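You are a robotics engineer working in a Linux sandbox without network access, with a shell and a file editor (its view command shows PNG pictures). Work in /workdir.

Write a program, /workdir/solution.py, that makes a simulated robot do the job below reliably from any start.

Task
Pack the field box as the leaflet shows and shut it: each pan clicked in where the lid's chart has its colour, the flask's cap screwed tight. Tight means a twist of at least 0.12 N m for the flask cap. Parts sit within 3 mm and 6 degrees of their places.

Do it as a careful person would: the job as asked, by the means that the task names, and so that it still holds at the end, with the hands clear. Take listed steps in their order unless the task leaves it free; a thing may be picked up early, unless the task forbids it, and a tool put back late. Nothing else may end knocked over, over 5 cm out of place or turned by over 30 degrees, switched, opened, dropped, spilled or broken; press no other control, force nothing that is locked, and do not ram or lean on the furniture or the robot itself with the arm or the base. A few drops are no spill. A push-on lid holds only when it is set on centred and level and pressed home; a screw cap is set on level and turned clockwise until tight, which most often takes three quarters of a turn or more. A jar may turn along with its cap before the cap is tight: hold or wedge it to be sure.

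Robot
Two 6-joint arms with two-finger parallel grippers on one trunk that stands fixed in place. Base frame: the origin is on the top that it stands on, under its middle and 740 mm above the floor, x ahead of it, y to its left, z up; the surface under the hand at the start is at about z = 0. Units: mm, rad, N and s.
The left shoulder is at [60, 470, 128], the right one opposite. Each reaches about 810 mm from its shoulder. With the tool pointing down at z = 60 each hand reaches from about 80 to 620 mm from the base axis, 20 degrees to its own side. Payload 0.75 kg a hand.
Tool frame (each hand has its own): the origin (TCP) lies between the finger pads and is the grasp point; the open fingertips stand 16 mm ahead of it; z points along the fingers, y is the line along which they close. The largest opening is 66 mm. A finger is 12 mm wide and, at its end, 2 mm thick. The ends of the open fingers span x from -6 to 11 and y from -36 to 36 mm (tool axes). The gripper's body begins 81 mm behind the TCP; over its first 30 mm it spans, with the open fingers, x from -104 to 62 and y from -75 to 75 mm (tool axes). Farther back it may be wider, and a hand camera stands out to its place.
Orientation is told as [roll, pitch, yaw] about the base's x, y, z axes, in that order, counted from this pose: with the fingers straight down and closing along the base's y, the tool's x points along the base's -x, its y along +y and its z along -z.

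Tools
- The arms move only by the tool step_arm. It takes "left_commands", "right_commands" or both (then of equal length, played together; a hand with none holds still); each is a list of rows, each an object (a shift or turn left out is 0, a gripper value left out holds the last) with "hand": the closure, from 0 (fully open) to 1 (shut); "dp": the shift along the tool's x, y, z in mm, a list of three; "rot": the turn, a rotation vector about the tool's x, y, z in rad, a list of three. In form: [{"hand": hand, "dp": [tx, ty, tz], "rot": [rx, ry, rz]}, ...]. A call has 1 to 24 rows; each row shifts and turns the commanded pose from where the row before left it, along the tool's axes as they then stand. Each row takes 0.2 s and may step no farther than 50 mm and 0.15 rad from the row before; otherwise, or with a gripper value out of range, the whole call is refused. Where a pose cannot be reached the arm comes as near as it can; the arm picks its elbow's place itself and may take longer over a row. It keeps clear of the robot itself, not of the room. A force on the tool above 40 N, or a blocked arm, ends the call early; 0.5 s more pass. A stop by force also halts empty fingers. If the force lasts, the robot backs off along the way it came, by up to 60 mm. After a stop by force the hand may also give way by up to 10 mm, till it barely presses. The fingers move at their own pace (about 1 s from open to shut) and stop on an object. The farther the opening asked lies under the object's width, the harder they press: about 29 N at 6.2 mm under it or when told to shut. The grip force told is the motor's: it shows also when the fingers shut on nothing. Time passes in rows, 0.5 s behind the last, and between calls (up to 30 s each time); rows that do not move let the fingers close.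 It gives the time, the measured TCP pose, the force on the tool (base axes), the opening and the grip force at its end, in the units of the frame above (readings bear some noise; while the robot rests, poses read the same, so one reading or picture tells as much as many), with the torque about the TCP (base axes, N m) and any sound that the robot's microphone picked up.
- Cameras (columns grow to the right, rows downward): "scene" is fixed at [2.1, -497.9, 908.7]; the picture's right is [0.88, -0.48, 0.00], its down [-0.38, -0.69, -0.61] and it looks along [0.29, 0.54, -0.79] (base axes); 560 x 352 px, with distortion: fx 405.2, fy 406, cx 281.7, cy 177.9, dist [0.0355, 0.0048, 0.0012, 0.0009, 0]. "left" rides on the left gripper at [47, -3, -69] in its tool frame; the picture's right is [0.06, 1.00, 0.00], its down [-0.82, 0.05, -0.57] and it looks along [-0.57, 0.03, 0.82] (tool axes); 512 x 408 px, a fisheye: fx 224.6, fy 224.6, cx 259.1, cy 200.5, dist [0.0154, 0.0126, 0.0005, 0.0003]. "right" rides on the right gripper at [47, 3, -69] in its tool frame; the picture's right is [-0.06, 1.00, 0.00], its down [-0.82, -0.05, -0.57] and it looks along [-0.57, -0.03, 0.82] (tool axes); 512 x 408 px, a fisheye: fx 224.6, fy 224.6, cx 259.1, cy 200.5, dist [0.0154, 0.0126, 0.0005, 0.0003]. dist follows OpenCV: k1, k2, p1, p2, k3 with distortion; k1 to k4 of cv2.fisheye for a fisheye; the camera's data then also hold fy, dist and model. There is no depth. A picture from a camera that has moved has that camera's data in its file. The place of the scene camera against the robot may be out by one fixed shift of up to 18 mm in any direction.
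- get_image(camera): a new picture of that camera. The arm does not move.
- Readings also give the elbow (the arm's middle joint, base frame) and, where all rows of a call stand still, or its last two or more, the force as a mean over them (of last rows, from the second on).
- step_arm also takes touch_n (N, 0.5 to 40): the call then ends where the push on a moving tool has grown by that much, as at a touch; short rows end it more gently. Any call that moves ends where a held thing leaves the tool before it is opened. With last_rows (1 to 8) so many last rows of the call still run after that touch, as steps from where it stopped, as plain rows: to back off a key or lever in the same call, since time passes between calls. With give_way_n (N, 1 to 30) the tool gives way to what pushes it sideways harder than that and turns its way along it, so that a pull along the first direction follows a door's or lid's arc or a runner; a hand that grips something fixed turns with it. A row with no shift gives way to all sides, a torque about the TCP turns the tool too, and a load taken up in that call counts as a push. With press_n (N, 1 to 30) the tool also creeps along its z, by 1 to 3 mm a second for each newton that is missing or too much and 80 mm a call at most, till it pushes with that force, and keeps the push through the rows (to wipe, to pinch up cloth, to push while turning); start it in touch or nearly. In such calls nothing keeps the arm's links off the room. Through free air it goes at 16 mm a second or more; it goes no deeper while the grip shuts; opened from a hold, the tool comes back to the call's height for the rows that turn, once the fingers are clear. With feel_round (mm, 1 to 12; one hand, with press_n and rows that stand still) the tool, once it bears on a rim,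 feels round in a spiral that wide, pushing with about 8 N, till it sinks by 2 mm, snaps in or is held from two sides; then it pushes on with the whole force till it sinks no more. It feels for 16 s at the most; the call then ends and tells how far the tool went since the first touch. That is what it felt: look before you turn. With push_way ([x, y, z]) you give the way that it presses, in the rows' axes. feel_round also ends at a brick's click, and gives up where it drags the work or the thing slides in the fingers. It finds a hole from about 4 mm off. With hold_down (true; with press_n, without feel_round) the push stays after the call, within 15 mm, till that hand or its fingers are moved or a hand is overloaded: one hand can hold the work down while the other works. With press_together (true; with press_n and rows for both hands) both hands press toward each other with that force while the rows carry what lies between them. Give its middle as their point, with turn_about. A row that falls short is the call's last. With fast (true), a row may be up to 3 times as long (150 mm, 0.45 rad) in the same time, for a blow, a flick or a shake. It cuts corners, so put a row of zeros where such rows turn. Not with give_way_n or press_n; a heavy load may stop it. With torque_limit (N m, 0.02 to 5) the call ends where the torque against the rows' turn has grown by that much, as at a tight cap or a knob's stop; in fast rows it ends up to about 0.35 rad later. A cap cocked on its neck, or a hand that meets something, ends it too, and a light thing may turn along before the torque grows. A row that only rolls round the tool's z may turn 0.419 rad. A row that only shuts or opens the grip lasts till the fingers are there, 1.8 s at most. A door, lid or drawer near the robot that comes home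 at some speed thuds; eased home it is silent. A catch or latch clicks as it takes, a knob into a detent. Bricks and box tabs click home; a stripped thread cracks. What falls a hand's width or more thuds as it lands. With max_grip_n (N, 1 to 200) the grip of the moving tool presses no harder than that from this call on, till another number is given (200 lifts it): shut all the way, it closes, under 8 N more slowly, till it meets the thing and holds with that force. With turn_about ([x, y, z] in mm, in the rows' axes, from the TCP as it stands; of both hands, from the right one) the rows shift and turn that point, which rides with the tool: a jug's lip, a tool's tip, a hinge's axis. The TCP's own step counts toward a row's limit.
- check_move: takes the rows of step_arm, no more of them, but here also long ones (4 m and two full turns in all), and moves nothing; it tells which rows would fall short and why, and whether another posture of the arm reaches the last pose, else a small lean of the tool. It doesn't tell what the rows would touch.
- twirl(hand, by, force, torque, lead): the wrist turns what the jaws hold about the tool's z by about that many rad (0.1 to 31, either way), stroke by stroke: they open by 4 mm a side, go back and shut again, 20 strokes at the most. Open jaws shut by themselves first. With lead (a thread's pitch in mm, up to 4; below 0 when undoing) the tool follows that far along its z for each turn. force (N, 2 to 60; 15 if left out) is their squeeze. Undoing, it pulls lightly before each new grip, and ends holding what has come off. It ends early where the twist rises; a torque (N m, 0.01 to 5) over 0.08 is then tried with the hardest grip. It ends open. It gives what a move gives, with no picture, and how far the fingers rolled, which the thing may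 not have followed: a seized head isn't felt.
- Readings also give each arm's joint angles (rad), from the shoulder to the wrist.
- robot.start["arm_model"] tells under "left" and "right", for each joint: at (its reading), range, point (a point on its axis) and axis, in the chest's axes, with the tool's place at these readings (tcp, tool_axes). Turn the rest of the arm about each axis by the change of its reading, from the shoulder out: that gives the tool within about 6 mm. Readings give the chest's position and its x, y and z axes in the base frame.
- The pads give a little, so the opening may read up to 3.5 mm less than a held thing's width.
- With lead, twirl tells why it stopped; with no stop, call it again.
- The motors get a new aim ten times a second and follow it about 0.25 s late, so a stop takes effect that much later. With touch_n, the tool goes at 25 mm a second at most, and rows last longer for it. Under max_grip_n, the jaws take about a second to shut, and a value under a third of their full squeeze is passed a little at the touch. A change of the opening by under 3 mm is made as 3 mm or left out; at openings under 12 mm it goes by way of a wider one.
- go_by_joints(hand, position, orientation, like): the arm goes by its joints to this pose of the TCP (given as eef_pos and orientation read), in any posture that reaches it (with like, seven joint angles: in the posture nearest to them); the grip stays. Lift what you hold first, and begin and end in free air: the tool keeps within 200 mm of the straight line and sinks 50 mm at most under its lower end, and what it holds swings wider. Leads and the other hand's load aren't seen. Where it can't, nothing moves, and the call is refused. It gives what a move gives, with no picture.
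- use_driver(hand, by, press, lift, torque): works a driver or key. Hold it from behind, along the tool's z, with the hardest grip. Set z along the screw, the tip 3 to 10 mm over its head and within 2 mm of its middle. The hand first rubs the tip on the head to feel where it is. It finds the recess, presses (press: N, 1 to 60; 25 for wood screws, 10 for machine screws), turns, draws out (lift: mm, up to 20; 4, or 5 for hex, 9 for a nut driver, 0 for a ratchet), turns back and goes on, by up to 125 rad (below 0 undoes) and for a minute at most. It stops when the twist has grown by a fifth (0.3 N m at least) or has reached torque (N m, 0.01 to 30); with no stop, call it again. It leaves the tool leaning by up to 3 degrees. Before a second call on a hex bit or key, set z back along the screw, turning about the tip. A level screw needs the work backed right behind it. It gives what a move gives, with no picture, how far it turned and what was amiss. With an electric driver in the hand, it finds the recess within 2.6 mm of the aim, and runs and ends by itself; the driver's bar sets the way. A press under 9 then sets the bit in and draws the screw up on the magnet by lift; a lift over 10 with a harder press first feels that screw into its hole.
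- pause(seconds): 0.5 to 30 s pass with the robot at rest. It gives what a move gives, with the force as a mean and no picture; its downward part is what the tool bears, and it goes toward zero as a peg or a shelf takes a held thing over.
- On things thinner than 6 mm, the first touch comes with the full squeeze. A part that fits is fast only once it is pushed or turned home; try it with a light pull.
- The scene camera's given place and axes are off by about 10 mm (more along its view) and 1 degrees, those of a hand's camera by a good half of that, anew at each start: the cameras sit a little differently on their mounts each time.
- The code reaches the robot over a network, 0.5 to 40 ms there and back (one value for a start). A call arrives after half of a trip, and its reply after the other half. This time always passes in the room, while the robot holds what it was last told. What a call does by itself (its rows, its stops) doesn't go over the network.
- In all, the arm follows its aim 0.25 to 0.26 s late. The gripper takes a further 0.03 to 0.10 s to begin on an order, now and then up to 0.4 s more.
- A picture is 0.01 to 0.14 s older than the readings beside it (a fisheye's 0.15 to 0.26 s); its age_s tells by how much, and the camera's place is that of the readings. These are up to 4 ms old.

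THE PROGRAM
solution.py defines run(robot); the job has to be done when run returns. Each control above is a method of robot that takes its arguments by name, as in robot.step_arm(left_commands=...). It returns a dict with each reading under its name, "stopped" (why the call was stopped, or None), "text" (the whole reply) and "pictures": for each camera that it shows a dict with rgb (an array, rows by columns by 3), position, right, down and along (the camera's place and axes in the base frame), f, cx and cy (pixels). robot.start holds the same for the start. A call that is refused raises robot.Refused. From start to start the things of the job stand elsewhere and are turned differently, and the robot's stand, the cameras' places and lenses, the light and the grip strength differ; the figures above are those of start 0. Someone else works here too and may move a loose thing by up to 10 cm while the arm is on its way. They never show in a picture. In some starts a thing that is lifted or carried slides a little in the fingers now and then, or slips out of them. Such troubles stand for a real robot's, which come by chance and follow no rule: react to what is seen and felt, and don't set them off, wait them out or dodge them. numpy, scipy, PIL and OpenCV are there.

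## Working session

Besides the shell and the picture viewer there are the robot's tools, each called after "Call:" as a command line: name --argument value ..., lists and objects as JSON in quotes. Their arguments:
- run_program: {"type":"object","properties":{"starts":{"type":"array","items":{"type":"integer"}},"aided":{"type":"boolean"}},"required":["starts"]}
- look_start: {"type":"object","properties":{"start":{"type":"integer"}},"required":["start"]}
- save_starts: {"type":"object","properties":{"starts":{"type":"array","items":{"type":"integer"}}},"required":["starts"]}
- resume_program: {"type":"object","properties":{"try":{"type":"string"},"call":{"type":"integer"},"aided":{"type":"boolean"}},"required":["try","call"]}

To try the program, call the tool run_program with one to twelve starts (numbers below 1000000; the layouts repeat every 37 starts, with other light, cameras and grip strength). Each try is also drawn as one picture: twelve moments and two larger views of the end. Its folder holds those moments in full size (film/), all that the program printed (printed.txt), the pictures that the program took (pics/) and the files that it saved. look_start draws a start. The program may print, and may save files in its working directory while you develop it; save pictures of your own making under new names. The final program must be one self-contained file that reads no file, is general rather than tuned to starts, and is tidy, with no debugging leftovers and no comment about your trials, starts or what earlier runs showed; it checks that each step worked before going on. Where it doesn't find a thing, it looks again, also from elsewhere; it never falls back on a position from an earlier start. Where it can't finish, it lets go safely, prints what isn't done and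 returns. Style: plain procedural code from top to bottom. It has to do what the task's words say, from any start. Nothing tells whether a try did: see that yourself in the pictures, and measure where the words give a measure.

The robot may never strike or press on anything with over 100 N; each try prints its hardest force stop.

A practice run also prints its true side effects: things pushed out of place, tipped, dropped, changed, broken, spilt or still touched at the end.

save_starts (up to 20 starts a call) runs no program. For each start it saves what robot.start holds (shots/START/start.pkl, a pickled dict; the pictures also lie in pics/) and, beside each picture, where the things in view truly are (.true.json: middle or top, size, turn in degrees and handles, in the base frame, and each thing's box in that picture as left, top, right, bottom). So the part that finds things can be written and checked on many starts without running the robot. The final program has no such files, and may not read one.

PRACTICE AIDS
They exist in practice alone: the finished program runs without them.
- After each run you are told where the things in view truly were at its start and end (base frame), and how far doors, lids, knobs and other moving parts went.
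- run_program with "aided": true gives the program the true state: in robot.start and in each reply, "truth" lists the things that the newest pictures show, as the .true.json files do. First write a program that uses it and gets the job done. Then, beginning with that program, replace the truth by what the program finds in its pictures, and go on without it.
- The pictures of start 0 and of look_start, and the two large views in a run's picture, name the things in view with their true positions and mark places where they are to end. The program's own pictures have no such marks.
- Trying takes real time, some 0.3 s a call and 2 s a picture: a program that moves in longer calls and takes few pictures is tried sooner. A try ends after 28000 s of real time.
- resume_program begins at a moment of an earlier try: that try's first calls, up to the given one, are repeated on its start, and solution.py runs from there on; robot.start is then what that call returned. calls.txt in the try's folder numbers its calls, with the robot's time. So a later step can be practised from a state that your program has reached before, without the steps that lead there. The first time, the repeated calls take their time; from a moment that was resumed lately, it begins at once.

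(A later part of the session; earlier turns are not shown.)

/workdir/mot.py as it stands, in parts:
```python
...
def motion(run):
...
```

```bash
cd /workdir && cat src/c_plan.py src/e_survey.py
```

```text
# ---------------------------------------------------------------- planning

OPEN_WIDTH, PAD_MIDDLE, REACH, RELAY_COST = 66.0, 3.5, 599.0, 7.0
EXITS = np.vstack([[0, 0, 35], ring(0, 0, 30, 30, 8)[:, :3], ring(0, 0, 20, 55, 8)[:, :3]])


def shell(x0, x1, y0, y1, z0, z1, spacing=14):
    points = grid(x0, x1, y0, y1, z0, z1, spacing)
    return points[(np.isclose(points, [x0, y0, z0]) | np.isclose(points, [x1, y1, z1])).any(1)]


HAND_BODY = np.vstack([shell(-20, 20, -76, 76, -113, -88), shell(38, 62, -16, 16, -108, -80),
                       shell(-116, -58, -21, 21, -155, -108), shell(-58, 25, -30, 30, -150, -113, 20),
                       shell(-35, 35, -35, 35, -240, -150, 24)])
FINGER_SPAN = grid(-35, 35, -63, 63, -53, -53, 18)


@functools.lru_cache(maxsize=64)
def hand_points(opening):
    """Points on the fingers and the gripper's body, in the frame of the fingertips."""
    points = [HAND_BODY]
    for h in (0, 3, 7, 12, 18, 25, 33, 42, 52, 63, 75):
        k = min(h, 63)
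        rim = grid(-1 - 0.4 * k, 9.5 + 0.35 * k, opening / 2 + 0.09 * k, opening / 2 + 2 + 0.43 * k, -h, -h, 5 + h / 4)
        points += [rim, rim * [1, -1, 1]]
    return np.vstack(points)


def obstacles(skip=()):
    """All that an arm has to keep clear of, but for the things named."""
    solids, box = furniture(), box_pose()
    if W["lid"] is not None:
        solids += [(name, T, half + 3) for name, T, half in lid_solids()]
        solids += [solid("floor", box, -133, 133, -73, 73, 0, 7)]
        solids += [solid("box", box, *block) for block in (
            (-133, 133, -73, -70, 0, 13), (-133, 133, 70, 78, 0, 15), (-133, -130, -73, 73, 0, 13),
            (130, 133, -73, 73, 0, 13), (25, 31, 11.5, 17.5, 0, 31), (-123.5, -117.5, 11.5, 17.5, 0, 31),
            (25, 28, -61, -44, 0, 17), (-119, -116, -61, -44, 0, 17),
            (-20.5, -14.5, -61.5, -43.5, 0, 16), (-76.5, -70.5, -61.5, -43.5, 0, 16))]
    for name in [*W["loose"], *W["boxed"]]:
        solids += part_solids(name, place_of(name))
    return [s for s in solids if s[0] not in skip]


def distances(cloud, solids):
    """How near each point is to a solid, up to 40 mm."""
    least = np.full(len(cloud), 40.0)
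    low, high = cloud.min(0), cloud.max(0)
    for _, T, half in solids:
        extent = abs(T[:3, :3]) @ half + 40
        if (T[:3, 3] + extent > low).all() and (T[:3, 3] - extent < high).all():
            outside = abs((cloud - T[:3, 3]) @ T[:3, :3]) - half
            least = np.minimum(least, norm(np.maximum(outside, 0), axis=1) + np.minimum(outside.max(1), 0))
    return least


def room_at_base(hand, T):
    """How far the hand is outside the zone that the robot keeps clear round the arm's own base."""
    fingers, wrist = apply(T, FINGER_SPAN), apply(T, [0, 0, -150])
    out = [norm((points - shoulder_of(hand))[..., :2], axis=-1) for points in (fingers, wrist)]
    return min((out[0] - 103 + 0.3 * np.maximum(0, fingers[:, 2] - 70)).min(), out[1] - 150)


def clearances(hand, angles, points, solids):
    """For each set of joint angles, how near the points on the hand and the forearm come to a solid."""
    rooms = []
    for q in angles:
        elbow, wrist, T = arm_points(shoulder_of(hand), q)
        cloud = np.vstack([apply(T, points), np.linspace(elbow, wrist, 12) - [0, 0, 28]])
        low = cloud[:, 2] < T[2, 3] + 45
        rooms.append(min(room_at_base(hand, T),
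                         *(distances(half, solids).min() for half in (cloud[low], cloud[~low]) if len(half))))
    return np.array(rooms)


def stretch(hand, T):
    return norm(apply(T, [0, 0, -WRIST_TO_TCP - TCP_TO_TIP]) - shoulder_of(hand))


def within_reach(hand, T):
    q = joints_for(hand, T) - offsets(hand)
    return stretch(hand, T) < REACH and (q > JOINT_LOW).all() and (q < JOINT_HIGH).all()


def part_points(name):
    x, y, z = np.array(PARTS[name]["size"]) / [2, 2, 1]
    return shell(-x, x, -y, y, 0, z, 11)


def rise_of(name):
    """How far the hand goes straight up from a part's place before it may go sideways."""
    part = PARTS[name]
    return max(part["entry"] + 8, part["size"][2] - part["hold"] + 5)


def way_out(hand, start, points, solids, room=6):
    """How awkward it is to get from a tight pose to a roomy one, and that pose."""
    best = (np.inf, None)
    for shift in EXITS:
        way = [shifted(start, share * shift) for share in (0.3, 0.65, 1)]
        if within_reach(hand, way[-1]):
            rooms = clearances(hand, [joints_for(hand, P) for P in way], points, solids)
            lack = max(0, *([min(room, 6), 10, 18] - rooms))
            if rooms.min() > min(0, room):
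                best = min(best, (lack ** 2 / 30 + norm(shift[:2]) / 200, way[-1]), key=first)
            if lack == 0:
                break
    return best


def way_in(hand, name, T, G, opening, solids):
    """How awkward it is to come down to a part at T with the grip G, and the roomy pose to come from."""
    poses = [raised(T @ G, share * rise_of(name)) for share in (0.05, 0.5, 1)]
    if not all(within_reach(hand, P) for P in poses):
        return np.inf, None
    points = hand_points(opening)
    room = clearances(hand, [joints_for(hand, P) for P in poses], points, solids).min()
    if room < 0.5:
        return np.inf, None
    cost, gate = way_out(hand, poses[-1], np.vstack([points, apply(inv(G), part_points(name))]), solids, room)
    return cost + max(0, 6 - room) ** 2 / 8 + (max(0, stretch(hand, poses[0]) - 560) / 22) ** 2, gate


@functools.lru_cache(maxsize=None)
def grips_of(name):
    """The ways to hold a part, the plainest first: (cost, pose of the fingertips in the part's frame, width)."""
    part, grips = PARTS[name], []
    for (axis, place, across, cost), lean, roll, lift in itertools.product(
            part["grips"], np.radians([0, 10, -10, 20, -20, 30, -30, 37, -37]), np.radians([0, 15, -15, 30, -30]), (0, 3)):
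        height = part["hold"] + lift + 4 * abs(np.sin(lean)) + abs(np.sin(roll)) * (across / 2 - 2)
        cost += (lean / 0.25) ** 2 + (roll / 0.15) ** 2 + lift
        if (roll == 0 or across < 20 and abs(lean) < 0.4) and (name != "brush" or roll == lift == 0):
            for yaw in np.arange(0, 2 * PI, PI / 6 if name == "cap" else PI) + (1 - axis) * PI / 2:
                G = pose(rot_z(yaw) @ DOWN @ rot_x(roll) @ rot_y(lean), (place, 0, height))
                grips.append((cost, G @ pose(t=(-PAD_MIDDLE, 0, 0)), across))
    return sorted(grips, key=first)


def seats_of(name):
    """The poses in the box's frame in which a part is rightly packed."""
    turns = PARTS[name]["turns"]
    return [W["seats"][name] @ flat(0, 0, 2 * PI * k / turns) for k in range(turns)]


def round_part(name):
    """The obstacles to taking or putting a part: all but itself and what it lies on."""
    under = {"brush": ["rests"], "cap": ["flask"] if "flask" in W["boxed"] else []}
    return obstacles([name, "table", "floor"] + under.get(name, []))


def wrist_cost(hand, a, b):
    return 0.15 * abs(joints_for(hand, a)[5] - joints_for(hand, b)[5])


def best_seat(hand, name, G, across, start, solids):
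    """The cost and the seat of the best way to pack a part that is held with the grip G."""
    return min(((way_in(hand, name, box_pose() @ seat, G, across + 5, solids)[0]
                 + wrist_cost(hand, start, box_pose() @ seat @ G), seat) for seat in seats_of(name)), key=first)


def free_spots(name):
    """Poses in which a part can be laid down in the open, those between the arms first."""
    solids, points = obstacles((name, "table")), part_points(name)
    spots = sorted(grid(90, 450, -390, 390, spacing=30),
                   key=lambda p: max(norm(p[:2] - SHOULDER[hand][:2]) for hand in HANDS))
    for spot in spots:
        for yaw in np.arange(0, 2 * PI / min(2, PARTS[name]["turns"]), PI / 4):
            T = flat(*spot[:2], yaw, support(spot))
            if distances(apply(T, points), solids).min() > 14:
                yield T


def plan_move(name):
    """The hand, grip and width to take a part with, and whether it has to be laid down on the way.

    Returns them with the spot to lay it on, or with None if it can go straight to its seat.
    """
    T, solids = place_of(name), round_part(name)
    takes, puts, direct = [], [], (np.inf,)
    for hand in HANDS:
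        for index, (cost, G, across) in enumerate(grips_of(name)):
            if cost < direct[0]:
                take = cost + W["failed"].get((name, hand, index), 0) + way_in(hand, name, T, G, across + 9, solids)[0]
                put = best_seat(hand, name, G, across, T @ G, solids)[0] if cost < 7 else np.inf
                takes.append((take, hand, index, G, across))
                puts.append((cost + put, hand, index, G, across))
                direct = min(direct, (take + put, hand, index, G, across, None), key=first)
    takes, puts = (sorted((way for way in ways if way[0] < np.inf), key=first)[:6] for ways in (takes, puts))
    best = direct
    if takes and puts:
        least = takes[0][0] + puts[0][0] + RELAY_COST
        for spot in itertools.islice(free_spots(name), 160):
            if best[0] < least + 1.5:
                break
            lay, lift = (min(((way[0] + way_in(way[1], name, spot, way[3], way[4] + 9, solids)[0], *way[1:])
                              for way in ways), key=first) for ways in (takes, puts))
            best = min(best, (lay[0] + lift[0] + RELAY_COST, *lay[1:], spot), key=first)
    note("plan", name, best[0], direct[0], best[1:3], to_vector(best[3]) if best[0] < np.inf else None, best[-1] if best[-1] is None or best[0] == np.inf else best[-1][:3, 3])  #dev
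    if best[0] == np.inf:
        raise Trouble("no arm can take the %s to its place" % name)
    return best[1:]


def between(hand, a, b, stride):
    """Joint angles evenly spaced from a to b, with the hand's places about `stride` apart."""
    way = max(norm(pose_at(hand, a)[:3, 3] - pose_at(hand, b)[:3, 3]), abs(b - a)[[0, 3, 4, 5]].max() * 320,
              abs(b - a)[[1, 2]].max() * 150)
    return list(np.linspace(a, b, int(way / stride) + 2)[1:])


def at_height(hand, q, height):
    """The joint angles with the fingertips raised to a height, drawn in if that is out of reach."""
    T = pose_at(hand, q)
    T = raised(T, max(0, height - T[2, 3]))
    inward = unit((shoulder_of(hand) - T[:3, 3]) * [1, 1, 0])
    while stretch(hand, T) > REACH - 4:
        T = shifted(T, 3 * inward)
    raised_angles = joints_for(hand, T)
    raised_angles[5] = q[5] + wrap(raised_angles[5] - q[5])
    return raised_angles


def find_path(hand, start, goal, points, solids):
    """Joint angles that lead from start to goal clear of the solids, as low as they can."""
    def room_on(stops):
        path = [q for a, b in zip(stops, stops[1:]) for q in between(hand, a, b, 20)]
        places = np.array([pose_at(hand, q)[:3, 3] for q in path])
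        wanted = np.minimum(20, np.min([room + 0.08 * norm(places - pose_at(hand, q)[:3, 3], axis=1) - 1.5
                                        for q, room in zip((start, goal), ends)], 0))
        return (clearances(hand, path, points, solids) - wanted).min()

    ends = np.minimum(20, clearances(hand, [start, goal], points, solids))
    routes = [[start, goal]]
    for height in (55, 80, 120, 165, 200, 240):
        a, b = at_height(hand, start, height), at_height(hand, goal, height)
        routes += [[start, a, b, goal], [start, a, np.r_[b[:5], a[5]], b, goal], [start, a, np.r_[a[:5], b[5]], b, goal]]
    generator = np.random.default_rng(0)
    for _ in range(60):
        a, b = (at_height(hand, q, generator.uniform(100, 260)) for q in (start, goal))
        a, b = (np.clip(q + generator.normal(size=6) * [0.1, 0.1, 0.1, 0, 0.1, 0.4], JOINT_LOW, JOINT_HIGH) for q in (a, b))
        routes.append([start, a, b, goal])
    best = (-np.inf, None)
    for stops in routes:
        best = max(best, (room_on(stops), stops), key=first)
        if best[0] >= 0:
            break
    note("path", [r is best[1] for r in routes].index(True), best[0], ends)  #dev
    if best[0] < -12:
        raise Trouble("no free way for the %s arm" % hand)
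    return [q for a, b in zip(best[1], best[1][1:]) if abs(a - b).max() > 1e-3 for q in between(hand, a, b, 40) + [b]]


# ------------------------------------------------------------ looking round

SIDE = {"left": 1, "right": -1}
HIGH = 210.0


def down_at(x, y, z, yaw=0.0):
    return pose(rot_z(yaw) @ DOWN, (x, y, z))


def park(hand):
    """Takes a hand out of the other's way."""
    if SIDE[hand] * tips(hand)[1, 3] < 350 or tips(hand)[2, 3] < 150:
        travel(hand, down_at(260, SIDE[hand] * 420, HIGH))


def nearest_hand(place):
    return min(HANDS, key=lambda hand: norm(place - SHOULDER[hand][:2]))


def call_on(hand):
    park(HANDS[1 - HANDS.index(hand)])


def look_from(hand, x, y, z=HIGH, turn=0.0):
    """A picture from above a point, or from as near to there as the arm reaches, with the wrist turned."""
    call_on(hand)
    toward = np.array([x, y]) - SHOULDER[hand][:2]
    x, y = SHOULDER[hand][:2] + unit(toward) * np.clip(norm(toward), 230, np.sqrt(585 ** 2 - (z + 88) ** 2))
    travel(hand, down_at(x, y, z, np.arctan2(toward[1], toward[0]) + turn))
    return look(hand)


def spot_parts(view, names, seen):
    """Adds the parts that a picture shows better than those before it to `seen`."""
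    plan = map_of(view, camera_in(view)[:3, 3], 220, 16)
    for name in names:
        if seen.get(name, (0,))[0] < 0.9:
            seen[name] = max(seen.get(name, (0.6, None)), find_part(view, plan, name), key=first)


def search_for(name):
    """Looks for a part from above: first where it was last known to be, then all over the table."""
    hint, seen = W["hints"].get(name), {}
    places = [np.array([x, y]) for y in (330, -330, 150, -130, 20, 480, -480) for x in (190, 370)]
    if hint is not None:
        places = [hint] + sorted(places, key=lambda place: norm(place - hint))
    for place, turn in itertools.product(places, (0.9, -0.9)):
        spot_parts(look_from(nearest_hand(place), *place, HIGH, turn), [name], seen)
        if seen[name][0] > 0.75:
            break
    note("search", name, seen[name][0], None if seen[name][1] is None else to_vector(seen[name][1]) * DEG, truth(name))  #dev
    if seen[name][1] is None:
        W["wrong"].pop(name, None)
        raise Trouble("the %s was not found" % name)
    W["loose"][name] = seen[name][1]


def read_chart(views):
    """The pan for each socket as the lid's chart has it, or None while a patch has not been seen.

    Each picture comes with the lid's pose in its camera's frame.
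    """
    scores = np.zeros((len(CHART), len(PANS)))
    for view, lid in views:
        for k, middle in enumerate(CHART):
            patch = grid(-9, 9, -12, 12, spacing=3) + middle
            paper = grid(21, 23, -12, 12, spacing=3) * [np.copysign(1, -middle[0]), 1, 1] + middle
            colours = [sample(balanced(view), project(view["lens"], apply(lid, points)))
                       [in_sight(view, np.eye(4), apply(lid, points))] for points in (patch, paper)]
            if len(colours[0]) > 30 and len(colours[1]) > 8:
                rgb = np.median(colours[0], 0) / np.median(colours[1], 0)
                scores[k] = np.maximum(scores[k], [likeness(rgb, 1, PARTS[name]["colour"]) for name in PANS])
    sockets, pans = linear_sum_assignment(-scores)
    note("chart", scores[sockets, pans], pans)  #dev
    return [PANS[k] for k in pans] if scores[sockets, pans].min() > 0.3 else None


def locate_box(hand):
    """Searches for the box from above, all round the table's middle. Returns the picture and its pose."""
    places = [(250, 30), (180, 90), (320, 100), (200, -40)]
    for x, y in [W["state"][18:20]] * (W["lid"] is not None) + places:
        view = look_from(hand, x, y)
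        lid, W["lid"] = W["lid"], LID_OPEN
        box = find_box(view, (x, y), np.radians(np.arange(0, 360, 2.5)))
        if box is not None:
            return view, box
        W["lid"] = lid
    raise Trouble("the box was not found")


def view_box(hand, u, v, turn=0.0):
    """Looks at the box from above a point of it. Returns the picture and the box's pose in it."""
    view = look_from(hand, *apply(box_pose(), [u, v, 0])[:2], 185, turn)
    box = find_box(view)
    return locate_box(hand) if box is None else (view, box)


def survey():
    """Finds the box, the trays and the parts. Reads the order of the pans from the lid's chart."""
    robot, views = W["robot"], {}
    for hand in HANDS:
        views[hand] = [look_from(hand, x, SIDE[hand] * 310, turn=SIDE[hand] * turn) for x, turn in ((200, 0.85), (360, 0.5))]
        find_mount(hand, [view_of(hand, robot.start["pictures"][hand], robot.start)] + views[hand])
    locate_box("left")
    pictures = []
    for u, v, turn in ((-70, -40, 0.9), (70, -40, -0.9), (0, -70, 0), (-50, -70, -1.4), (50, -70, 1.4),
                       (0, -20, 1.4), (0, -20, -1.4), (0, -40, 2.5), (0, -40, -2.5)):
        view, box = view_box("left", u, v, turn)
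        pictures.append((view, inv(camera_in(view)) @ box @ inv(box_pose()) @ lid_pose(W["lid"])))
        W["chart"] = read_chart(pictures)
        if W["chart"] and len(pictures) > 1:
            break
    else:
        raise Trouble("the lid's chart could not be read")
    W["seats"].update(zip(W["chart"], PAN_SOCKETS))
    for u in (70, -70):
        view_box("right", u, -30)
    W["trays"] = [T for score, T in (max(map(search_tray, views[hand]), key=first) for hand in HANDS) if score > 0.1]
    seen = {}
    for view in views["left"] + views["right"]:
        spot_parts(view, PARTS, seen)
    W["loose"] = {name: T for name, (_, T) in seen.items() if T is not None}
    note("survey", W["state"], {k: (round(float(q), 2), None if T is None else T[:3, 3]) for k, (q, T) in seen.items()})  #dev
    for name in PARTS:
        if name not in W["loose"]:
            with contextlib.suppress(Trouble):
                search_for(name)
    W["rests"] = W["loose"].get("brush")
    return True
```

```bash
cd /workdir && cat src/g_close.py src/h_job.py devlog.py lg.sh mk.sh dev.py ed.py
```

```text
# ---------------------------------------------------- the cap and the lid

TWIST = 0.18
TURN_STEP = np.radians(10)


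def cap_grip(yaw, lean):
    """The pose of the fingertips in the cap's frame."""
    height = PARTS["cap"]["hold"] + 4 * abs(np.sin(lean))
    return pose(rot_z(yaw) @ DOWN @ rot_y(lean), (0, 0, height)) @ pose(t=(-PAD_MIDDLE, 0, 0))


def plan_strokes():
    """The hand, its lean and its yaws for the longest clockwise stroke on the cap that is clear of the lid."""
    cap, solids, best = place_of("cap"), round_part("cap"), (np.inf,)
    for lean, hand in itertools.product(np.radians([0, 10, -10, 20, -20, 30, -30]), HANDS):
        def free(yaw):
            P = cap @ cap_grip(yaw, lean)
            return within_reach(hand, raised(P, 15)) and clearances(hand, [joints_for(hand, P)], hand_points(45), solids)[0] > 2

        for is_free, yaws in itertools.groupby(np.arange(3 * PI, 0, -TURN_STEP), free):
            yaws = list(yaws)
            for yaws in ([yaws[k:k + 16] for k in (max(0, len(yaws) - 16) // 2,)] if is_free and len(yaws) > 3 else []):
                cost = 60 / len(yaws) + (lean / 0.25) ** 2
                if cost < best[0]:
                    ways = [way_in(hand, "cap", cap, cap_grip(yaw, lean), 45, solids)[0] for yaw in (yaws[0], yaws[len(yaws) // 2])]
                    best = min(best, (cost + np.mean(ways), hand, lean, yaws), key=first)
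    note("strokes", best[:3], np.degrees(best[3]) if best[0] < np.inf else None)  #dev
    if best[0] == np.inf:
        raise Trouble("no arm can turn the cap")
    return best[1:]


def see_cap(hand):
    """The cap's pose on the flask as this arm sees it, turned as it is noted."""
    view, before = look(hand), W["state"][18:]
    box = find_box(view)
    if box is None or box_shift(before) > 15:
        raise Trouble("the box was lost from sight")
    cap = box @ W["boxed"]["cap"]
    T, share = fit_part(view, "cap", cap, [1.5, 1.5, 0.7, 0.01, 0.01, 0.001], (3, 2, 1))
    note("cap", share, to_vector(inv(cap) @ T) * DEG, W["state"][18:], truth("flask"))  #dev
    if share < 0.4:
        raise Trouble("the cap cannot be made out on the flask")
    W["boxed"]["cap"] = shifted(W["boxed"]["cap"], (inv(box) @ T - W["boxed"]["cap"])[:3, 3] * [1, 1, 0])
    return box @ W["boxed"]["cap"]


def turn_cap(hand, lean, yaws, twists):
    """One clockwise stroke with a light push. Notes the twists felt, and returns whether the cap is tight."""
    grip = cap_grip(yaws[0], lean)
    cap, yaw = tips(hand) @ inv(grip), yaws[0]
    cap = flat(*cap[:2, 3], yaw_of(cap), cap[2, 3])
    while yaw > yaws[-1] + 0.01:
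        idle = np.clip(np.median(twists[:12]), 0, 0.15) if len(twists) > 5 else 0.05
        turn = TURN_STEP if not twists or twists[-1] < idle + 0.07 else TURN_STEP / 2
        yaw -= turn
        sunk = PITCH * (yaws[0] - yaw) / (2 * PI)
        goal = raised(cap, -0.6 - sunk) @ cap_grip(yaw, lean)
        above = miss_of(tips(hand), goal, (4, 0, 0))[2] > 1.5 and force_on(hand)[2] < 5
        if move_to(hand, goal, learn=(0.4 * above, 0), rest=2):
            raise Trouble("the hand was stopped while it turned the cap")
        twists.append(W["reply"][hand + "_torque"][2])
        W["boxed"]["cap"][2, 3] = max(FLOOR + CAP_DOWN, W["boxed"]["cap"][2, 3] - PITCH * turn / (2 * PI))
        note("  turn", len(twists), np.degrees(yaw), twists[-1], force_on(hand), miss_of(tips(hand), cap @ cap_grip(yaw, lean), (4, 0, 0)) * DEG)  #dev
        if len(twists) > 1 and twists[-1] > idle + TWIST and twists[-2] > idle + TWIST / 3:
            return True
    return False


def screw_cap():
    """Screws the cap down, stroke by stroke, until the twist shows that it is tight."""
    hand, lean, yaws = plan_strokes()
    grip, twists = cap_grip(yaws[0], lean), []
    call_on(hand)
    set_fingers(hand, 45, max_grip_n=200)
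    gate = way_in(hand, "cap", place_of("cap"), grip, 45, round_part("cap"))[1]
    travel(hand, gate)
    settle(hand, raised(see_cap(hand) @ grip, rise_of("cap")), 1.5)
    while len(twists) < 130:
        cap = see_cap(hand)
        settle(hand, cap @ grip, 1.0, inv(grip)[:3, 3], 3, 0)
        set_fingers(hand, 0)
        note("closed", opening_of(hand))  #dev
        if abs(opening_of(hand) - 35) > 3:
            raise Trouble("the fingers did not close on the cap as they should")
        tight = turn_cap(hand, lean, yaws, twists)
        relax(hand)
        set_fingers(hand, 45)
        if tight:
            W["boxed"]["cap"][2, 3] = FLOOR + CAP_DOWN
            back_off(hand, rise_of("cap"), round_part("cap"))
            see_cap(hand)  #dev
            return True
        move_through(hand, [joints_for(hand, cap @ cap_grip(yaw, lean)) for yaw in yaws[-2::-1]])
    raise Trouble("the cap does not get tight")


def on_lid(angle, u, yaw, lean, gap=2.0):
    """The pose of the shut fingertips on the outside of the lid, near its front edge."""
    point = apply(lid_pose(angle), [u, -130, LID_DEPTH + gap])
    return pose(rot_z(W["state"][20] + yaw) @ DOWN @ rot_y(lean), point) @ pose(t=(-4, 0, 0))


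def plan_push():
    """The hand and its place and turn on the lid with which it can follow the lid all the way round."""
    solids, best = obstacles(["lid", "table"]), (np.inf,)
    angles = np.radians([128, 108, 85, 60, 30, 0])
    for lean, u, hand, yaw in itertools.product(np.radians([0, 15, -15, 30, -30]), (0, 35, -35, 70, -70, 105, -105),
                                                HANDS, np.arange(8) * PI / 4):
        cost = (u / 50) ** 2 + (lean / 0.3) ** 2 + abs(np.sin(yaw))
        if cost < best[0]:
            poses = [on_lid(angle, u, yaw, lean) for angle in angles]
            if all(within_reach(hand, P) for P in poses + [raised(poses[0], 50)]):
                path = [joints_for(hand, P) for P in poses]
                room = min(*clearances(hand, path, hand_points(0), solids),
                           *clearances(hand, path[:1], hand_points(0), lid_solids()) + 8)
                cost += max(0, 25 - room) ** 2 / 60 + (max(0, stretch(hand, poses[0]) - 560) / 22) ** 2
                if room > 5 and abs(np.diff(path, axis=0)).max() < 1:
                    best = min(best, (cost, hand, (u, yaw, lean)), key=first)
    note("push", best)  #dev
    if best[0] == np.inf:
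        raise Trouble("no arm can get behind the lid")
    return best[1:]


def push_lid():
    """Pushes the lid over from behind and follows it down. Returns the hand and its pose on the shut lid."""
    view_box(plan_push()[0], 0, -20)
    hand, touch = plan_push()
    call_on(hand)
    set_fingers(hand, 0, max_grip_n=200)
    travel(hand, raised(on_lid(np.radians(128), *touch), 50))
    move_to(hand, on_lid(np.radians(128), *touch))
    move_through(hand, [joints_for(hand, on_lid(angle, *touch)) for angle in np.radians(np.arange(124, 7, -4))])
    return hand, on_lid(0, *touch, gap=0)


def shut_lid():
    """Shuts the lid and presses it home. Its height and its catch's click tell that it is shut."""
    since = len(W["sounds"])
    hand, top = push_lid()
    lower(hand, raised(top, -6), (4, 0, 0))
    if abs(miss_of(tips(hand), top, (4, 0, 0))[2]) < 5:
        press_home(hand, (4, 0, 0), 12 if snapped(since) else 38)
    height = miss_of(tips(hand), top, (4, 0, 0))[2]
    note("lid", height, W["sounds"][since:])  #dev
    move_to(hand, raised(tips(hand), 50), learn=0)
    if height < -5 and not snapped(since):
        raise Trouble("the lid was missed")
    W["lid"] = 0.0 if snapped(since) else np.radians(3)
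    return True


# ----------------------------------------------------------------- the job

def regroup():
    """After a trouble: takes the hands out of tight places, and lays down what they hold."""
    for hand in HANDS:
        held = W[hand]["held"]
        if not held and opening_of(hand) > 5:
            set_fingers(hand, opening_of(hand) + 8 * (W["reply"][hand + "_gripper_force"] > 3))
        if tips(hand)[2, 3] < 40:
            back_off(hand, 15, obstacles(["table", "floor"]))
        if held:
            lay_down(hand, itertools.islice(free_spots(held[0]), 400))


def attempt(what, action, tries):
    """Repeats an action until it has worked, and sorts things out after each trouble."""
    troubled = False
    for _ in range(tries):
        try:
            if troubled:
                regroup()
                troubled = False
            if action():
                return True
        except Trouble as trouble:
            print("%s: %s" % (what, trouble))
            note("TROUBLE", what, trouble)  #dev
            troubled = True
    with contextlib.suppress(Trouble):
        regroup()
    return False


def move_part(name):
    """Takes a part one step nearer to its seat. Returns whether it sits there."""
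    if place_of(name) is None:
        search_for(name)
    hand, index, G, across, spot = plan_move(name)
    try:
        if not grasp(hand, name, G, across):
            return False
        if spot is not None:
            lay_down(hand, itertools.chain([spot], itertools.islice(free_spots(name), 160)))
            return False
        return put_in(hand)
    except Trouble:
        W["failed"][name, hand, index] = W["failed"].get((name, hand, index), 0) + 1.5
        raise


def begin(robot):
    W.clear()
    W.update(robot=robot, reply=robot.start, state=np.zeros(21),
             spread=np.diag(np.r_[ARM_SPREAD, ARM_SPREAD, 1, 1, 1] ** 2), lid=None, trays=[], rests=None,
             seats={name: part["seat"] for name, part in PARTS.items()},
             boxed={}, loose={}, hints={}, wrong={}, fallen=set(), failed={}, sounds=[])
    for hand in HANDS:
        W[hand] = {"aim": read_pose(hand, robot.start), "sag": np.zeros(6), "play": PLAY, "held": None, "across": 0}


def pack(name):
    """Puts a part into its place, unless it is there. Returns whether it is."""
    return name in W["boxed"] or attempt(name, lambda: move_part(name), 10)


def look_over():
    """Checks that the parts which merely lie in their places are still there."""
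    hand = nearest_hand(apply(box_pose(), [60, 0, 0])[:2])
    set_fingers(hand, OPEN_WIDTH)
    view, box = view_box(hand, 40, -30)
    for name in [name for name in W["boxed"] if name not in PANS + ["cap"]]:
        check_seat(name, view, box)
    return True


def pack_box():
    """The leaflet's steps. Returns those that are not done."""
    undone = []
    names = W["chart"] + ["flask", "cap", "sponge", "tube", "brush", "eraser", "insert"]
    for name in names:
        note("=====", name)  #dev
        if name != "cap":
            pack(name)
        elif "flask" in W["boxed"]:
            W["seats"]["cap"] = raised(W["boxed"]["flask"], CAP_ON)
            if not (pack(name) and attempt(name, screw_cap, 3)):
                undone.append("screwing the cap tight")
    note("=====", "lid")  #dev
    attempt("box", look_over, 2)
    undone += ["packing the " + name for name in names if not (name in W["boxed"] if name == "cap" else pack(name))]
    if undone or not attempt("lid", shut_lid, 3) or W["lid"] > 0:
        undone.append("shutting the lid")
    return undone


def run(robot):
    begin(robot)
    undone = pack_box() if attempt("looking round", survey, 3) else ["the whole job"]
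    for hand in HANDS:
        with contextlib.suppress(Trouble):
            park(hand)
    print("Not done: " + ", ".join(undone) if undone else "The box is packed and shut.")


import pickle, time
LOG = open('log.txt', 'w')
np.set_printoptions(precision=2, suppress=True, linewidth=220)
def note(*a):
    print('%6.1f' % W['reply']['time'], *[('%.2f' % x if isinstance(x, float) else x) for x in a], file=LOG, flush=True)
def dump(name):
    pickle.dump({k: v for k, v in W.items() if k != 'robot'}, open(name + '.pkl', 'wb'))
_look = look
def look(hand):
    r = W["robot"].get_image(camera=hand); p = r["pictures"][hand]
    v = view_of(hand, p, W["reply"]); n = W['n'] = W.get('n', -1) + 1
    v['truth'] = W['truth'] = r.get('truth')
    keep = {k: x for k, x in W.items() if k not in ('robot', 'reply', 'views')}
    pickle.dump({'pic': p, 'r': {k: x for k, x in W['reply'].items() if k != 'pictures'}, 'truth': r.get('truth'), 'hand': hand, 'W': keep}, open('V_%d.pkl' % n, 'wb'))
    note('look', n, hand, tips(hand)[:3, 3])
    return v
def truth(name):
    for t in W.get('truth') or []:
        if name in t['name']:
            b = [x for x in W['truth'] if x['name'] == 'field box']
            c = apply(inv(flat(*b[0]['centre'][:2], np.radians(b[0]['yaw']))), t['centre']) if b else None
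            return t['centre'], t['yaw'], t['tilt'], t['foot_top_z'], c
DEG = [1, 1, 1, 57.3, 57.3, 57.3]
_command = command
MOT = open('motion.pkl', 'wb')
def command(hand, angles, **o):
    import sys
    f = sys._getframe(1); who = []
    while f and len(who) < 5: who.append(f.f_code.co_name); f = f.f_back
    rec = dict(hand=hand, q0=read_joints(hand, W['reply']), a0=backward(SHOULDER[hand], W[hand]['aim']), aims=np.array(angles) - offsets(hand), t0=W['reply']['time'], sag=W[hand]['sag'], play=W[hand]['play'], who=who, o=o, held=W[hand]['held'] and W[hand]['held'][0])
    try:
        return _command(hand, angles, **o)
    finally:
        rec.update(q1=read_joints(hand, W['reply']), t1=W['reply']['time'], force=force_on(hand), torque=W['reply'][hand + '_torque'], stopped=W['reply']['stopped'])
        pickle.dump(rec, MOT); MOT.flush()
# sh lg.sh RUN [from] [to] [full]
f=$(ls -d runs/$(printf %03d $1)_* | sed -n ${5:-1}p)/log.txt
if [ -z "$4" ]; then P='settle|  box|  lower|  press| look |path|  turn|held|chart|survey'; else P='^$'; fi
awk -v a=${2:-0} -v b=${3:-99999} '$1>=a && $1<=b' $f | grep -Ev "$P" | sed -e 's/array//g; s/np.float64//g; s/  */ /g' | cut -c1-190
cat src/[a-h]_*.py devlog.py "$@" > solution.py
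import sys,pickle,glob,time,types
for f in sorted(glob.glob('src/[a-h]_*.py')): exec(compile(open(f).read(),f,'exec'))
from sheet import sheet,plot
np.set_printoptions(precision=2,suppress=True,linewidth=200)
ld=lambda f:pickle.load(open(f,'rb'))
def lv(f):
    d=ld(f); v=view_of(d['hand'],d['pic'],d['r']); v['truth']=d.get('truth'); v['r']=d['r']; return v
def fresh(n):
    st=ld(f'shots/{n%37}/start.pkl'); W.clear()
    W.update(robot=types.SimpleNamespace(start=st),reply=st,state=np.zeros(21),spread=np.diag(np.r_[ARM_SPREAD,ARM_SPREAD,1,1,1]**2),left={"held":None},right={"held":None},lid=None,boxed={},loose={},trays=[],rests=None,hints={},wrong={},fallen=set(),failed={},sounds=[],seats={n:p["seat"] for n,p in PARTS.items()})
    return st
def draw(v,sets,k=2,gam=0.7):
    im=(255*(cv2.resize(v['rgb'],None,fx=k,fy=k,interpolation=cv2.INTER_CUBIC).clip(0,255)/255)**gam).astype(np.uint8)
    for i,P in enumerate(sets):
        for q in P: cv2.circle(im,tuple(int(a) for a in (q+.5)*k),globals().get("R",1),[(255,0,0),(0,255,0),(0,90,255),(255,255,0)][i%4],-1)
    return im
def note(*a): print(*a)
def lw(run,n):
    import glob as g
    dr=g.glob('runs/%03d_*'%run)[0]; d=ld(f'{dr}/V_{n}.pkl'); W.clear(); W.update(rests=None,hints={},wrong={},fallen=set()); W.update(d["W"]); W['reply']=d['r']
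    v=view_of(d['hand'],d['pic'],d['r']); v['truth']=d.get('truth'); return v
def px(v,T,marks): return project(v['lens'],apply(inv(camera_in(v))@T,marks[:,:3]))
def save(ims,out='tmp/o.png'):
    from PIL import Image
    Image.fromarray(np.hstack(ims) if isinstance(ims,list) else ims).save(out)
DEG=[1,1,1,57.3,57.3,57.3]
def sub(f,a,b):
    f='src/'+f; s=open(f).read(); assert s.count(a)==1,(f,a,s.count(a)); open(f,'w').write(s.replace(a,b))
def cut(f,a,b,new):
    f='src/'+f; s=open(f).read(); i=s.index(a); j=s.index(b,i) if b else len(s); open(f,'w').write(s[:i]+new+s[j:])
```

```bash
cd /workdir && cat mot.py && sh lg.sh 33 0 420 | head -120
```

```text
exec(open('dev.py').read())
def motion(run):
    R=[]
    for f in glob.glob('runs/%03d_*/motion.pkl'%run):
        f=open(f,'rb')
        while True:
            try: R.append(pickle.load(f))
            except EOFError: break
    return R
 41.1 ===== lemon pan
 41.1 plan lemon pan 2.61 2.61 ('left', 2) [ 0. 3.45 6.09 2.13 -2.13 0.19] None
 78.4 seen lemon pan 0.90 (([ 2.58, -0.72, 0.58]), (0.0)) ([205.0, 298.0, 11.0], -37.0, 0, [4.0, 17.0], ([ 38.85, 255.5 , 11. ]))
 81.8 closed 31.00 31.20
 106.7 hover [-0.65 -0.45 8.76 -0.11 -0.12 -0.1 ] [0.01 4.24 4.82] ([140.0, 50.0, 19.0], -162.0, 1, [12.0, 26.0], ([-99.6 , 39.72, 19. ]))
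 112.7 step ['heard: snap'] None
 117.8 after lemon pan 1.00 [ 0.05 -0.06 0.22 0.16 -0.01 -1.04] ([141.0, 49.0, 12.0], -163.0, 0, [5.0, 18.0], ([-99.22, 40.51, 12. ]))
 117.8 ===== tangerine pan
 117.8 plan tangerine pan 0.88 0.88 ('left', 2) [ 0. 3.45 6.09 2.13 -2.13 0.19] None
 127.8 seen tangerine pan 0.99 (([ 0.64, -0.85, 0.16]), (0.0)) ([300.0, 282.0, 11.0], -86.0, 0, [4.0, 17.0], ([126.98, 209.05, 11. ]))
 131.0 closed 31.00 30.70
 144.2 hover [-0.57 -0.44 6.62 -0.4 0.21 0.36] [0.01 2.76 4.67] ([166.0, 58.0, 18.0], -161.0, 1, [11.0, 25.0], ([-72.65, 40.88, 18. ]))
 158.8 hover [-0.43 0.3 1.42 1.33 0.27 -1.85] [0.01 2.7 4.62] ([167.0, 57.0, 13.0], -163.0, 1, [6.0, 20.0], ([-72.65, 40.88, 13. ]))
 170.2 step ['heard: snap'] None
 171.1 step ['heard: pop'] None
 174.8 after tangerine pan 1.00 [ 0.11 0.25 0.81 0.3 0.16 -1.4 ] ([167.0, 56.0, 13.0], -163.0, 0, [6.0, 20.0], ([-72.97, 39.93, 13. ]))
 174.8 ===== vermilion pan
 174.8 plan vermilion pan 12.78 inf ('left', 19) [-3.45 0. 6.09 3.13 -0. 0.27] [270. -60. 0.]
 189.6 seen vermilion pan 0 None ([114.0, 319.0, 7.0], 29.0, 0, [0.0, 13.0], ([-37.46, 305.86, 7. ]))
 189.6 seen vermilion pan 0 None ([114.0, 319.0, 7.0], 29.0, 0, [0.0, 13.0], ([-37.46, 305.86, 7. ]))
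 332.7 search vermilion pan 0.60 None ([114.0, 319.0, 7.0], 29.0, 0, [0.0, 13.0], ([-37.46, 305.86, 7. ]))
 332.7 TROUBLE vermilion pan the vermilion pan was not found
 339.9 search vermilion pan 0.98 [112.68 321.29 -1.08 0. 0. 119.17] ([114.0, 319.0, 7.0], 29.0, 0, [0.0, 13.0], ([-37.46, 305.86, 7. ]))
 339.9 plan vermilion pan 12.85 inf ('left', 19) [-3.45 0. 6.09 3.13 -0. 0.27] [270. -60. 0.]
 348.6 seen vermilion pan 0 None ([114.0, 319.0, 7.0], 29.0, 0, [0.0, 13.0], ([-37.46, 305.86, 7. ]))
 348.6 seen vermilion pan 0 None ([114.0, 319.0, 7.0], 29.0, 0, [0.0, 13.0], ([-37.46, 305.86, 7. ]))
```

```bash
cd /workdir && sh lg.sh 33 104 175 full && cat > tmp/m1.py <<'E'
exec(open('mot.py').read())
import sys
for run in (32,33):
    R=motion(run)
    for r in R:
        if r['who'][0]=='bear':
            da=(r['aims'][-1]-r['a0'])*1e3; dq=(r['q1']-r['q0'])*1e3
            print(run,'%.0f'%r['t1'],r['hand'][0],r['held'],r['who'][2],'da',da.round(0),'dq',dq.round(0),'F',r['force'].round(0))
E
python3 tmp/m1.py
```

```text
 104.5 look 11 left [164.36 33.32 53.22]
 104.5 held 1.00 [-0. -0.8 0.77 0.49 0.01 0.15]
 104.5 box 139 154 [-0.26 0.33 0.78 0.46 -0.07 -0.29] None
 105.8 settle [ 0.49 0.88 3.29 0.12 -0.38 0.13] [ -1.94 -15.07 4.14] [ 2.1 10.93 6.19]
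 106.7 settle [-0.26 -0.03 0.42 0.01 -0.05 0. ] [ -1.94 -14.72 4.14] [ 2.1 11.15 6.19]
 106.7 look 12 left [142.93 53.59 17.83]
 106.7 held 1.00 [-0.02 -0.01 0.06 0.04 0.17 -0.02]
 106.7 box 92 92 [ 0.1 0.42 -0.87 1.02 0.64 0.26] None
 106.7 hover [-0.65 -0.45 8.76 -0.11 -0.12 -0.1 ] [0.01 4.24 4.82] ([140.0, 50.0, 19.0], -162.0, 1, [12.0, 26.0], ([-99.6 , 39.72, 19. ]))
 106.7 settle [-0.64 0.44 3.76 -0.15 0.06 -0.1 ] [ -1.94 -14.72 4.14] [ 2.1 11.15 6.19]
 107.7 settle [ 0.16 0.85 0.06 0.15 0.05 -0.16] [ -1.94 -14.81 4.14] [ 2.1 11.1 6.19]
 108.7 settle [ 0.28 0.04 0.16 -0.06 -0.02 0.06] [ -1.94 -14.81 4.14] [ 2.1 11.1 6.19]
 109.8 lower [ 1.08 -1.5 3.38 -0.4 -0.08 0.23] [-1.06 4.02 5.39]
 111.3 press [ 0.07 0.28 -2.11] [-1.35 1.4 13.56]
 112.7 step ['heard: snap'] None
 112.7 press [ 0.02 0.35 -2.93] [-1.92 -1.61 16.82]
 117.8 look 13 left [146.09 21.71 54.6 ]
 117.8 box 185 205 [ 0.48 1.07 0.66 -0.38 0.35 0.77] None
 117.8 after lemon pan 1.00 [ 0.05 -0.06 0.22 0.16 -0.01 -1.04] ([141.0, 49.0, 12.0], -163.0, 0, [5.0, 18.0], ([-99.22, 40.51, 12. ]))
 117.8 ===== tangerine pan
 117.8 plan tangerine pan 0.88 0.88 ('left', 2) [ 0. 3.45 6.09 2.13 -2.13 0.19] None
 119.6 path 13 8.18 [20. 20.]
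 127.8 look 14 left [319.31 305.78 53.58]
 127.8 seen tangerine pan 0.99 (([ 0.64, -0.85, 0.16]), (0.0)) ([300.0, 282.0, 11.0], -86.0, 0, [4.0, 17.0], ([126.98, 209.05, 11. ]))
 127.8 settle [20.89 19.9 31.33 -0.75 -0.14 -0.04] [ -3.48 -10.32 2.12] [ 2.39 12.03 7.26]
 129.1 settle [ 0.39 0.12 0.39 0. -0.1 -0.27] [ -3.76 -10.06 2.48] [ 2.57 12.19 7.48]
 129.1 settle [ 0.39 0.12 12.39 0. -0.1 -0.27] [ -3.76 -10.06 2.48] [ 2.57 12.19 7.48]
 130.0 settle [-0.22 0.02 -0.16 0.02 0.03 -0.1 ] [ -3.76 -10.21 2.4 ] [ 2.57 12.1 7.43]
 131.0 closed 31.00 30.70
 132.9 path 13 7.00 [20. 20.]
 139.0 look 15 left [167.6 30.81 198.15]
 139.0 box 105 116 [-0.31 0.27 0. -0.62 -0.37 0.37] None
 139.0 path 0 9.00 [20. 20.]
 141.1 look 16 left [170.85 31.48 51.38]
 141.1 held 1.00 [ 0.01 0.61 0.68 0.44 -0.08 0.26]
 141.1 box 145 159 [ 0.27 0.56 0.73 0.19 -0.18 0.44] None
 142.4 settle [ 0.83 1.13 3.97 0.09 -0.13 0.17] [ -2. -15.38 6.33] [ 3.11 10.56 5.74]
 143.3 settle [ 1.41 -0.31 1.29 -0.25 -0.18 0.29] [ -2. -13.46 5.46] [ 3.11 11.75 5.74]
 144.2 settle [-0.38 0.43 -0.51 0.09 0.36 0.41] [ -2. -14.02 5.46] [ 3.11 11.4 5.74]
 144.2 look 17 left [167.98 60.57 16.66]
 144.2 held 1.00 [-0.01 -0. 0.06 0.04 0.05 -0.04]
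 144.2 box 114 126 [0.24 0.29 0.56 0.27 0.41 0.4 ] None
 144.2 hover [-0.57 -0.44 6.62 -0.4 0.21 0.36] [0.01 2.76 4.67] ([166.0, 58.0, 18.0], -161.0, 1, [11.0, 25.0], ([-72.65, 40.88, 18. ]))
 144.2 settle [-0.6 0.39 1.62 0.07 0.45 0.36] [ -2. -14.02 5.46] [ 3.11 11.4 5.74]
 145.4 settle [-0.42 1.21 -0.58 0.31 0.47 0.02] [ -2. -14.53 5.46] [ 3.11 11.09 5.74]
 146.3 settle [-0.45 -0.86 0.04 -0.22 0.47 -0.22] [ -2. -14.53 5.46] [ 3.11 11.09 5.74]
 147.2 settle [ 0.83 0.32 -0.48 0.11 0.04 -0.14] [ -2. -14.53 5.46] [ 3.11 11.09 5.74]
 148.2 settle [ 0.34 0.21 -0.27 0.03 0.25 -0.14] [ -2. -14.53 5.46] [ 3.11 11.09 5.74]
 149.3 lower [ 0.25 -0.96 1.05 -0.1 0.45 0.15] [-0.1 0.22 1.54]
 150.4 lower [ 0.26 -0.91 0.94 0.03 0.44 0.01] [-1.1 1.98 3.08]
 151.6 lower [ 0.36 -0.91 0.94 0.03 0.44 0.01] [-0.23 0.74 3.88]
 152.7 lower [ 0.36 -0.91 0.84 0.03 0.44 0.01] [ 0.01 -0.45 6.11]
 154.1 press [ 0.29 -0.08 -0.12] [-1.86 2.06 14.06]
 155.4 press [ 0.19 -0.06 -0.22] [-1.77 -1.93 19.27]
 156.7 press [ 0.38 -0.21 -0.33] [-2.5 -2.08 22.51]
 157.9 press [ 0.46 -0.2 -0.54] [-1.77 -4.53 26.27]
 158.8 look 18 left [169.2 59.3 11.85]
 158.8 held 1.00 [-0.02 0.06 0.05 0.03 0.14 -0.15]
 158.8 box 126 130 [0.18 1.27 1.08 0.78 0.03 1.22] None
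 158.8 hover [-0.43 0.3 1.42 1.33 0.27 -1.85] [0.01 2.7 4.62] ([167.0, 57.0, 13.0], -163.0, 1, [6.0, 20.0], ([-72.65, 40.88, 13. ]))
 162.5 settle [ 1.15 -0.23 1.89 -0.16 0.16 0.06] [ -2. -14.53 5.46] [ 3.11 11.09 5.74]
 163.6 lower [ 0.34 -1.41 5.2 -0.14 0.47 -0.03] [-0.77 1.62 0.88]
 164.8 lower [ 0.33 -1.28 5. -0.03 0.51 -0.05] [-1.19 2.58 6.03]
 166.1 press [ 1.09 0.19 -0.91] [-0.65 -0.06 14.51]
 167.4 press [ 0.98 0.14 -0.93] [-1.46 -1.17 20.36]
 168.8 press [ 0.84 0.16 -1.04] [-2.14 -3.85 25.62]
 170.2 step ['heard: snap'] None
 170.2 press [ 0.75 0.52 -1.26] [-2.5 -4.35 33.71]
 171.1 step ['heard: pop'] None
 174.8 look 19 left [169.39 27.96 57.28]
 174.8 box 192 212 [ 0.46 0.91 0.71 -0.15 -0.1 0.99] None
 174.8 after tangerine pan 1.00 [ 0.11 0.25 0.81 0.3 0.16 -1.4 ] ([167.0, 56.0, 13.0], -163.0, 0, [6.0, 20.0], ([-72.97, 39.93, 13. ]))
 174.8 ===== vermilion pan
 174.8 plan vermilion pan 12.78 inf ('left', 19) [-3.45 0. 6.09 3.13 -0. 0.27] [270. -60. 0.]
33 111 l lemon pan set_down da [ 0.  9.  6. 20. -0.  0.] dq [-2.  4.  1.  5. -4.  6.] F [-1.  1. 14.]
33 113 l lemon pan set_down da [ 0.  9.  6. 20. -0.  0.] dq [-4.  2. -1.  9. -1. -2.] F [-2. -2. 17.]
33 154 l tangerine pan set_down da [ 0.  9.  6. 20. -1. -0.] dq [-5.  2. -5. 12.  5. -5.] F [-2.  2. 14.]
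33 155 l tangerine pan set_down da [ 0.  9.  6. 19. -1. -0.] dq [-3. -0.  0.  6. -1. -1.] F [-2. -2. 19.]
33 157 l tangerine pan set_down da [ 0.  7.  5. 14. -1. -0.] dq [-4.  0. -1. 10. -0. -2.] F [-2. -2. 23.]
33 158 l tangerine pan set_down da [ 0.  4.  3.  8. -0. -0.] dq [-2.  0. -0.  5. -1. -2.] F [-2. -5. 26.]
33 166 l None push_pan da [ 0.  9.  6. 19. -1. -0.] dq [-1.  4. -4.  9.  3.  1.] F [-1. -0. 15.]
33 167 l None push_pan da [ 0.  9.  6. 18. -1. -0.] dq [ -6.   0.  -2.  14.   2. -10.] F [-1. -1. 20.]
33 169 l None push_pan da [ 0.  9.  6. 17. -1. -0.] dq [-2. -1.  1.  4. -2.  4.] F [-2. -4. 26.]
33 170 l None push_pan da [ 0.  9.  6. 17. -1. -0.] dq [-7. -1.  1. 16. -1. -6.] F [-2. -4. 34.]
33 1012 l opera pan set_down da [ 0.  9.  6.  3. -0. -0.] dq [-0.  0. -0.  1. -0.  1.] F [-2.  3. 14.]
33 1014 l opera pan set_down da [ 0.  9.  6.  3. -1. -0.] dq [-2.  1. -2.  5.  2. -2.] F [-2.  2. 18.]
33 1015 l opera pan set_down da [ 0.  8.  6.  3. -1. -0.] dq [-1.  2.  2. -0. -3.  0.] F [-3.  4. 23.]
33 1052 l mauve pan set_down da [ 0.  9.  6. -3.  0.  0.] dq [ 1.  2. -4. -1.  4.  1.] F [-3.  7. 10.]
33 1053 l mauve pan set_down da [ 0.  9.  6. -2. -0.  0.] dq [ 1.  0. -0. -3.  0.  2.] F [-3.  7. 17.]
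33 1054 l mauve pan set_down da [ 0.  8.  6. -2. -0.  0.] dq [ 1.  1. -1. -1.  1.  1.] F [-1.  5. 20.]
33 1056 l mauve pan set_down da [ 0.  6.  4. -1. -0.  0.] dq [ 1.  1. -0. -2.  1. -2.] F [-1.  4. 23.]
33 1057 l mauve pan set_down da [ 0.  4.  2. -1. -0.  0.] dq [ 1.  1.  2. -2. -2. -0.] F [-1.  3. 25.]
33 1109 l azure pan set_down da [ 0. 10.  6. 62. -9.  0.] dq [-10.  -3.  -6.  29.  -6.  -0.] F [-2.  1. 15.]
33 1153 l lagoon pan set_down da [ 0. 10.  7. 21. -1.  0.] dq [-3. -3.  5.  8. -8.  5.] F [ 1. -3.  9.]
33 1155 l lagoon pan set_down da [ 0. 10.  7. 20. -0.  0.] dq [-4.  1.  1. 11. -2. -1.] F [ 0. -3. 10.]
33 1192 l leaf green pan set_down da [ 0. 10.  7.  3. -0. -0.] dq [-0.  1. -1.  1. -3. -1.] F [-1.  2.  8.]
33 1193 l leaf green pan set_down da [ 0. 10.  7.  3. -0. -0.] dq [-1.  2.  1.  3. -0. -2.] F [-1.  3. 17.]
33 1228 l earth brown pan set_down da [ 0. 10.  7. -2.  0. -0.] dq [-2. -2.  5.  4. -7. -3.] F [ 1. -2. 10.]
33 1229 l earth brown pan set_down da [ 0. 10.  7. -3.  0. -0.] dq [ 1. -0.  0. -1.  0. -7.] F [ 2. -3. 16.]
33 1231 l earth brown pan set_down da [ 0. 10.  7. -2.  0. -0.] dq [ -0.  -1.   6.   1. -10.  -2.] F [ 2. -4. 18.]
33 1276 l black pan set_down da [ 0. 10.  7. -5.  0. -0.] dq [-1.  5. -2.  1.  3. -1.] F [ 1. -2.  4.]
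33 1278 l black pan set_down da [ 0. 10.  7. -5.  0.  0.] dq [ 3. -1.  1. -6. -2. -0.] F [ 1. -1. 10.]
33 1279 l black pan set_down da [ 0. 10.  7. -4.  0. -0.] dq [ 2.  0. -0. -4.  0.  2.] F [ 1. -2. 17.]
33 1280 l black pan set_down da [ 0. 10.  7. -4.  0. -0.] dq [ 1.  0. -0. -3.  0.  1.] F [ 2. -3. 21.]
33 1282 l black pan set_down da [ 0.  6.  4. -2.  0. -0.] dq [ 0.  0.  0. -0. -1.  0.] F [ 3. -5. 26.]
33 1283 l black pan set_down da [ 0.  4.  3. -1.  0. -0.] dq [ 0.  2. -1. -2. -3.  1.] F [ 3. -3. 25.]
```

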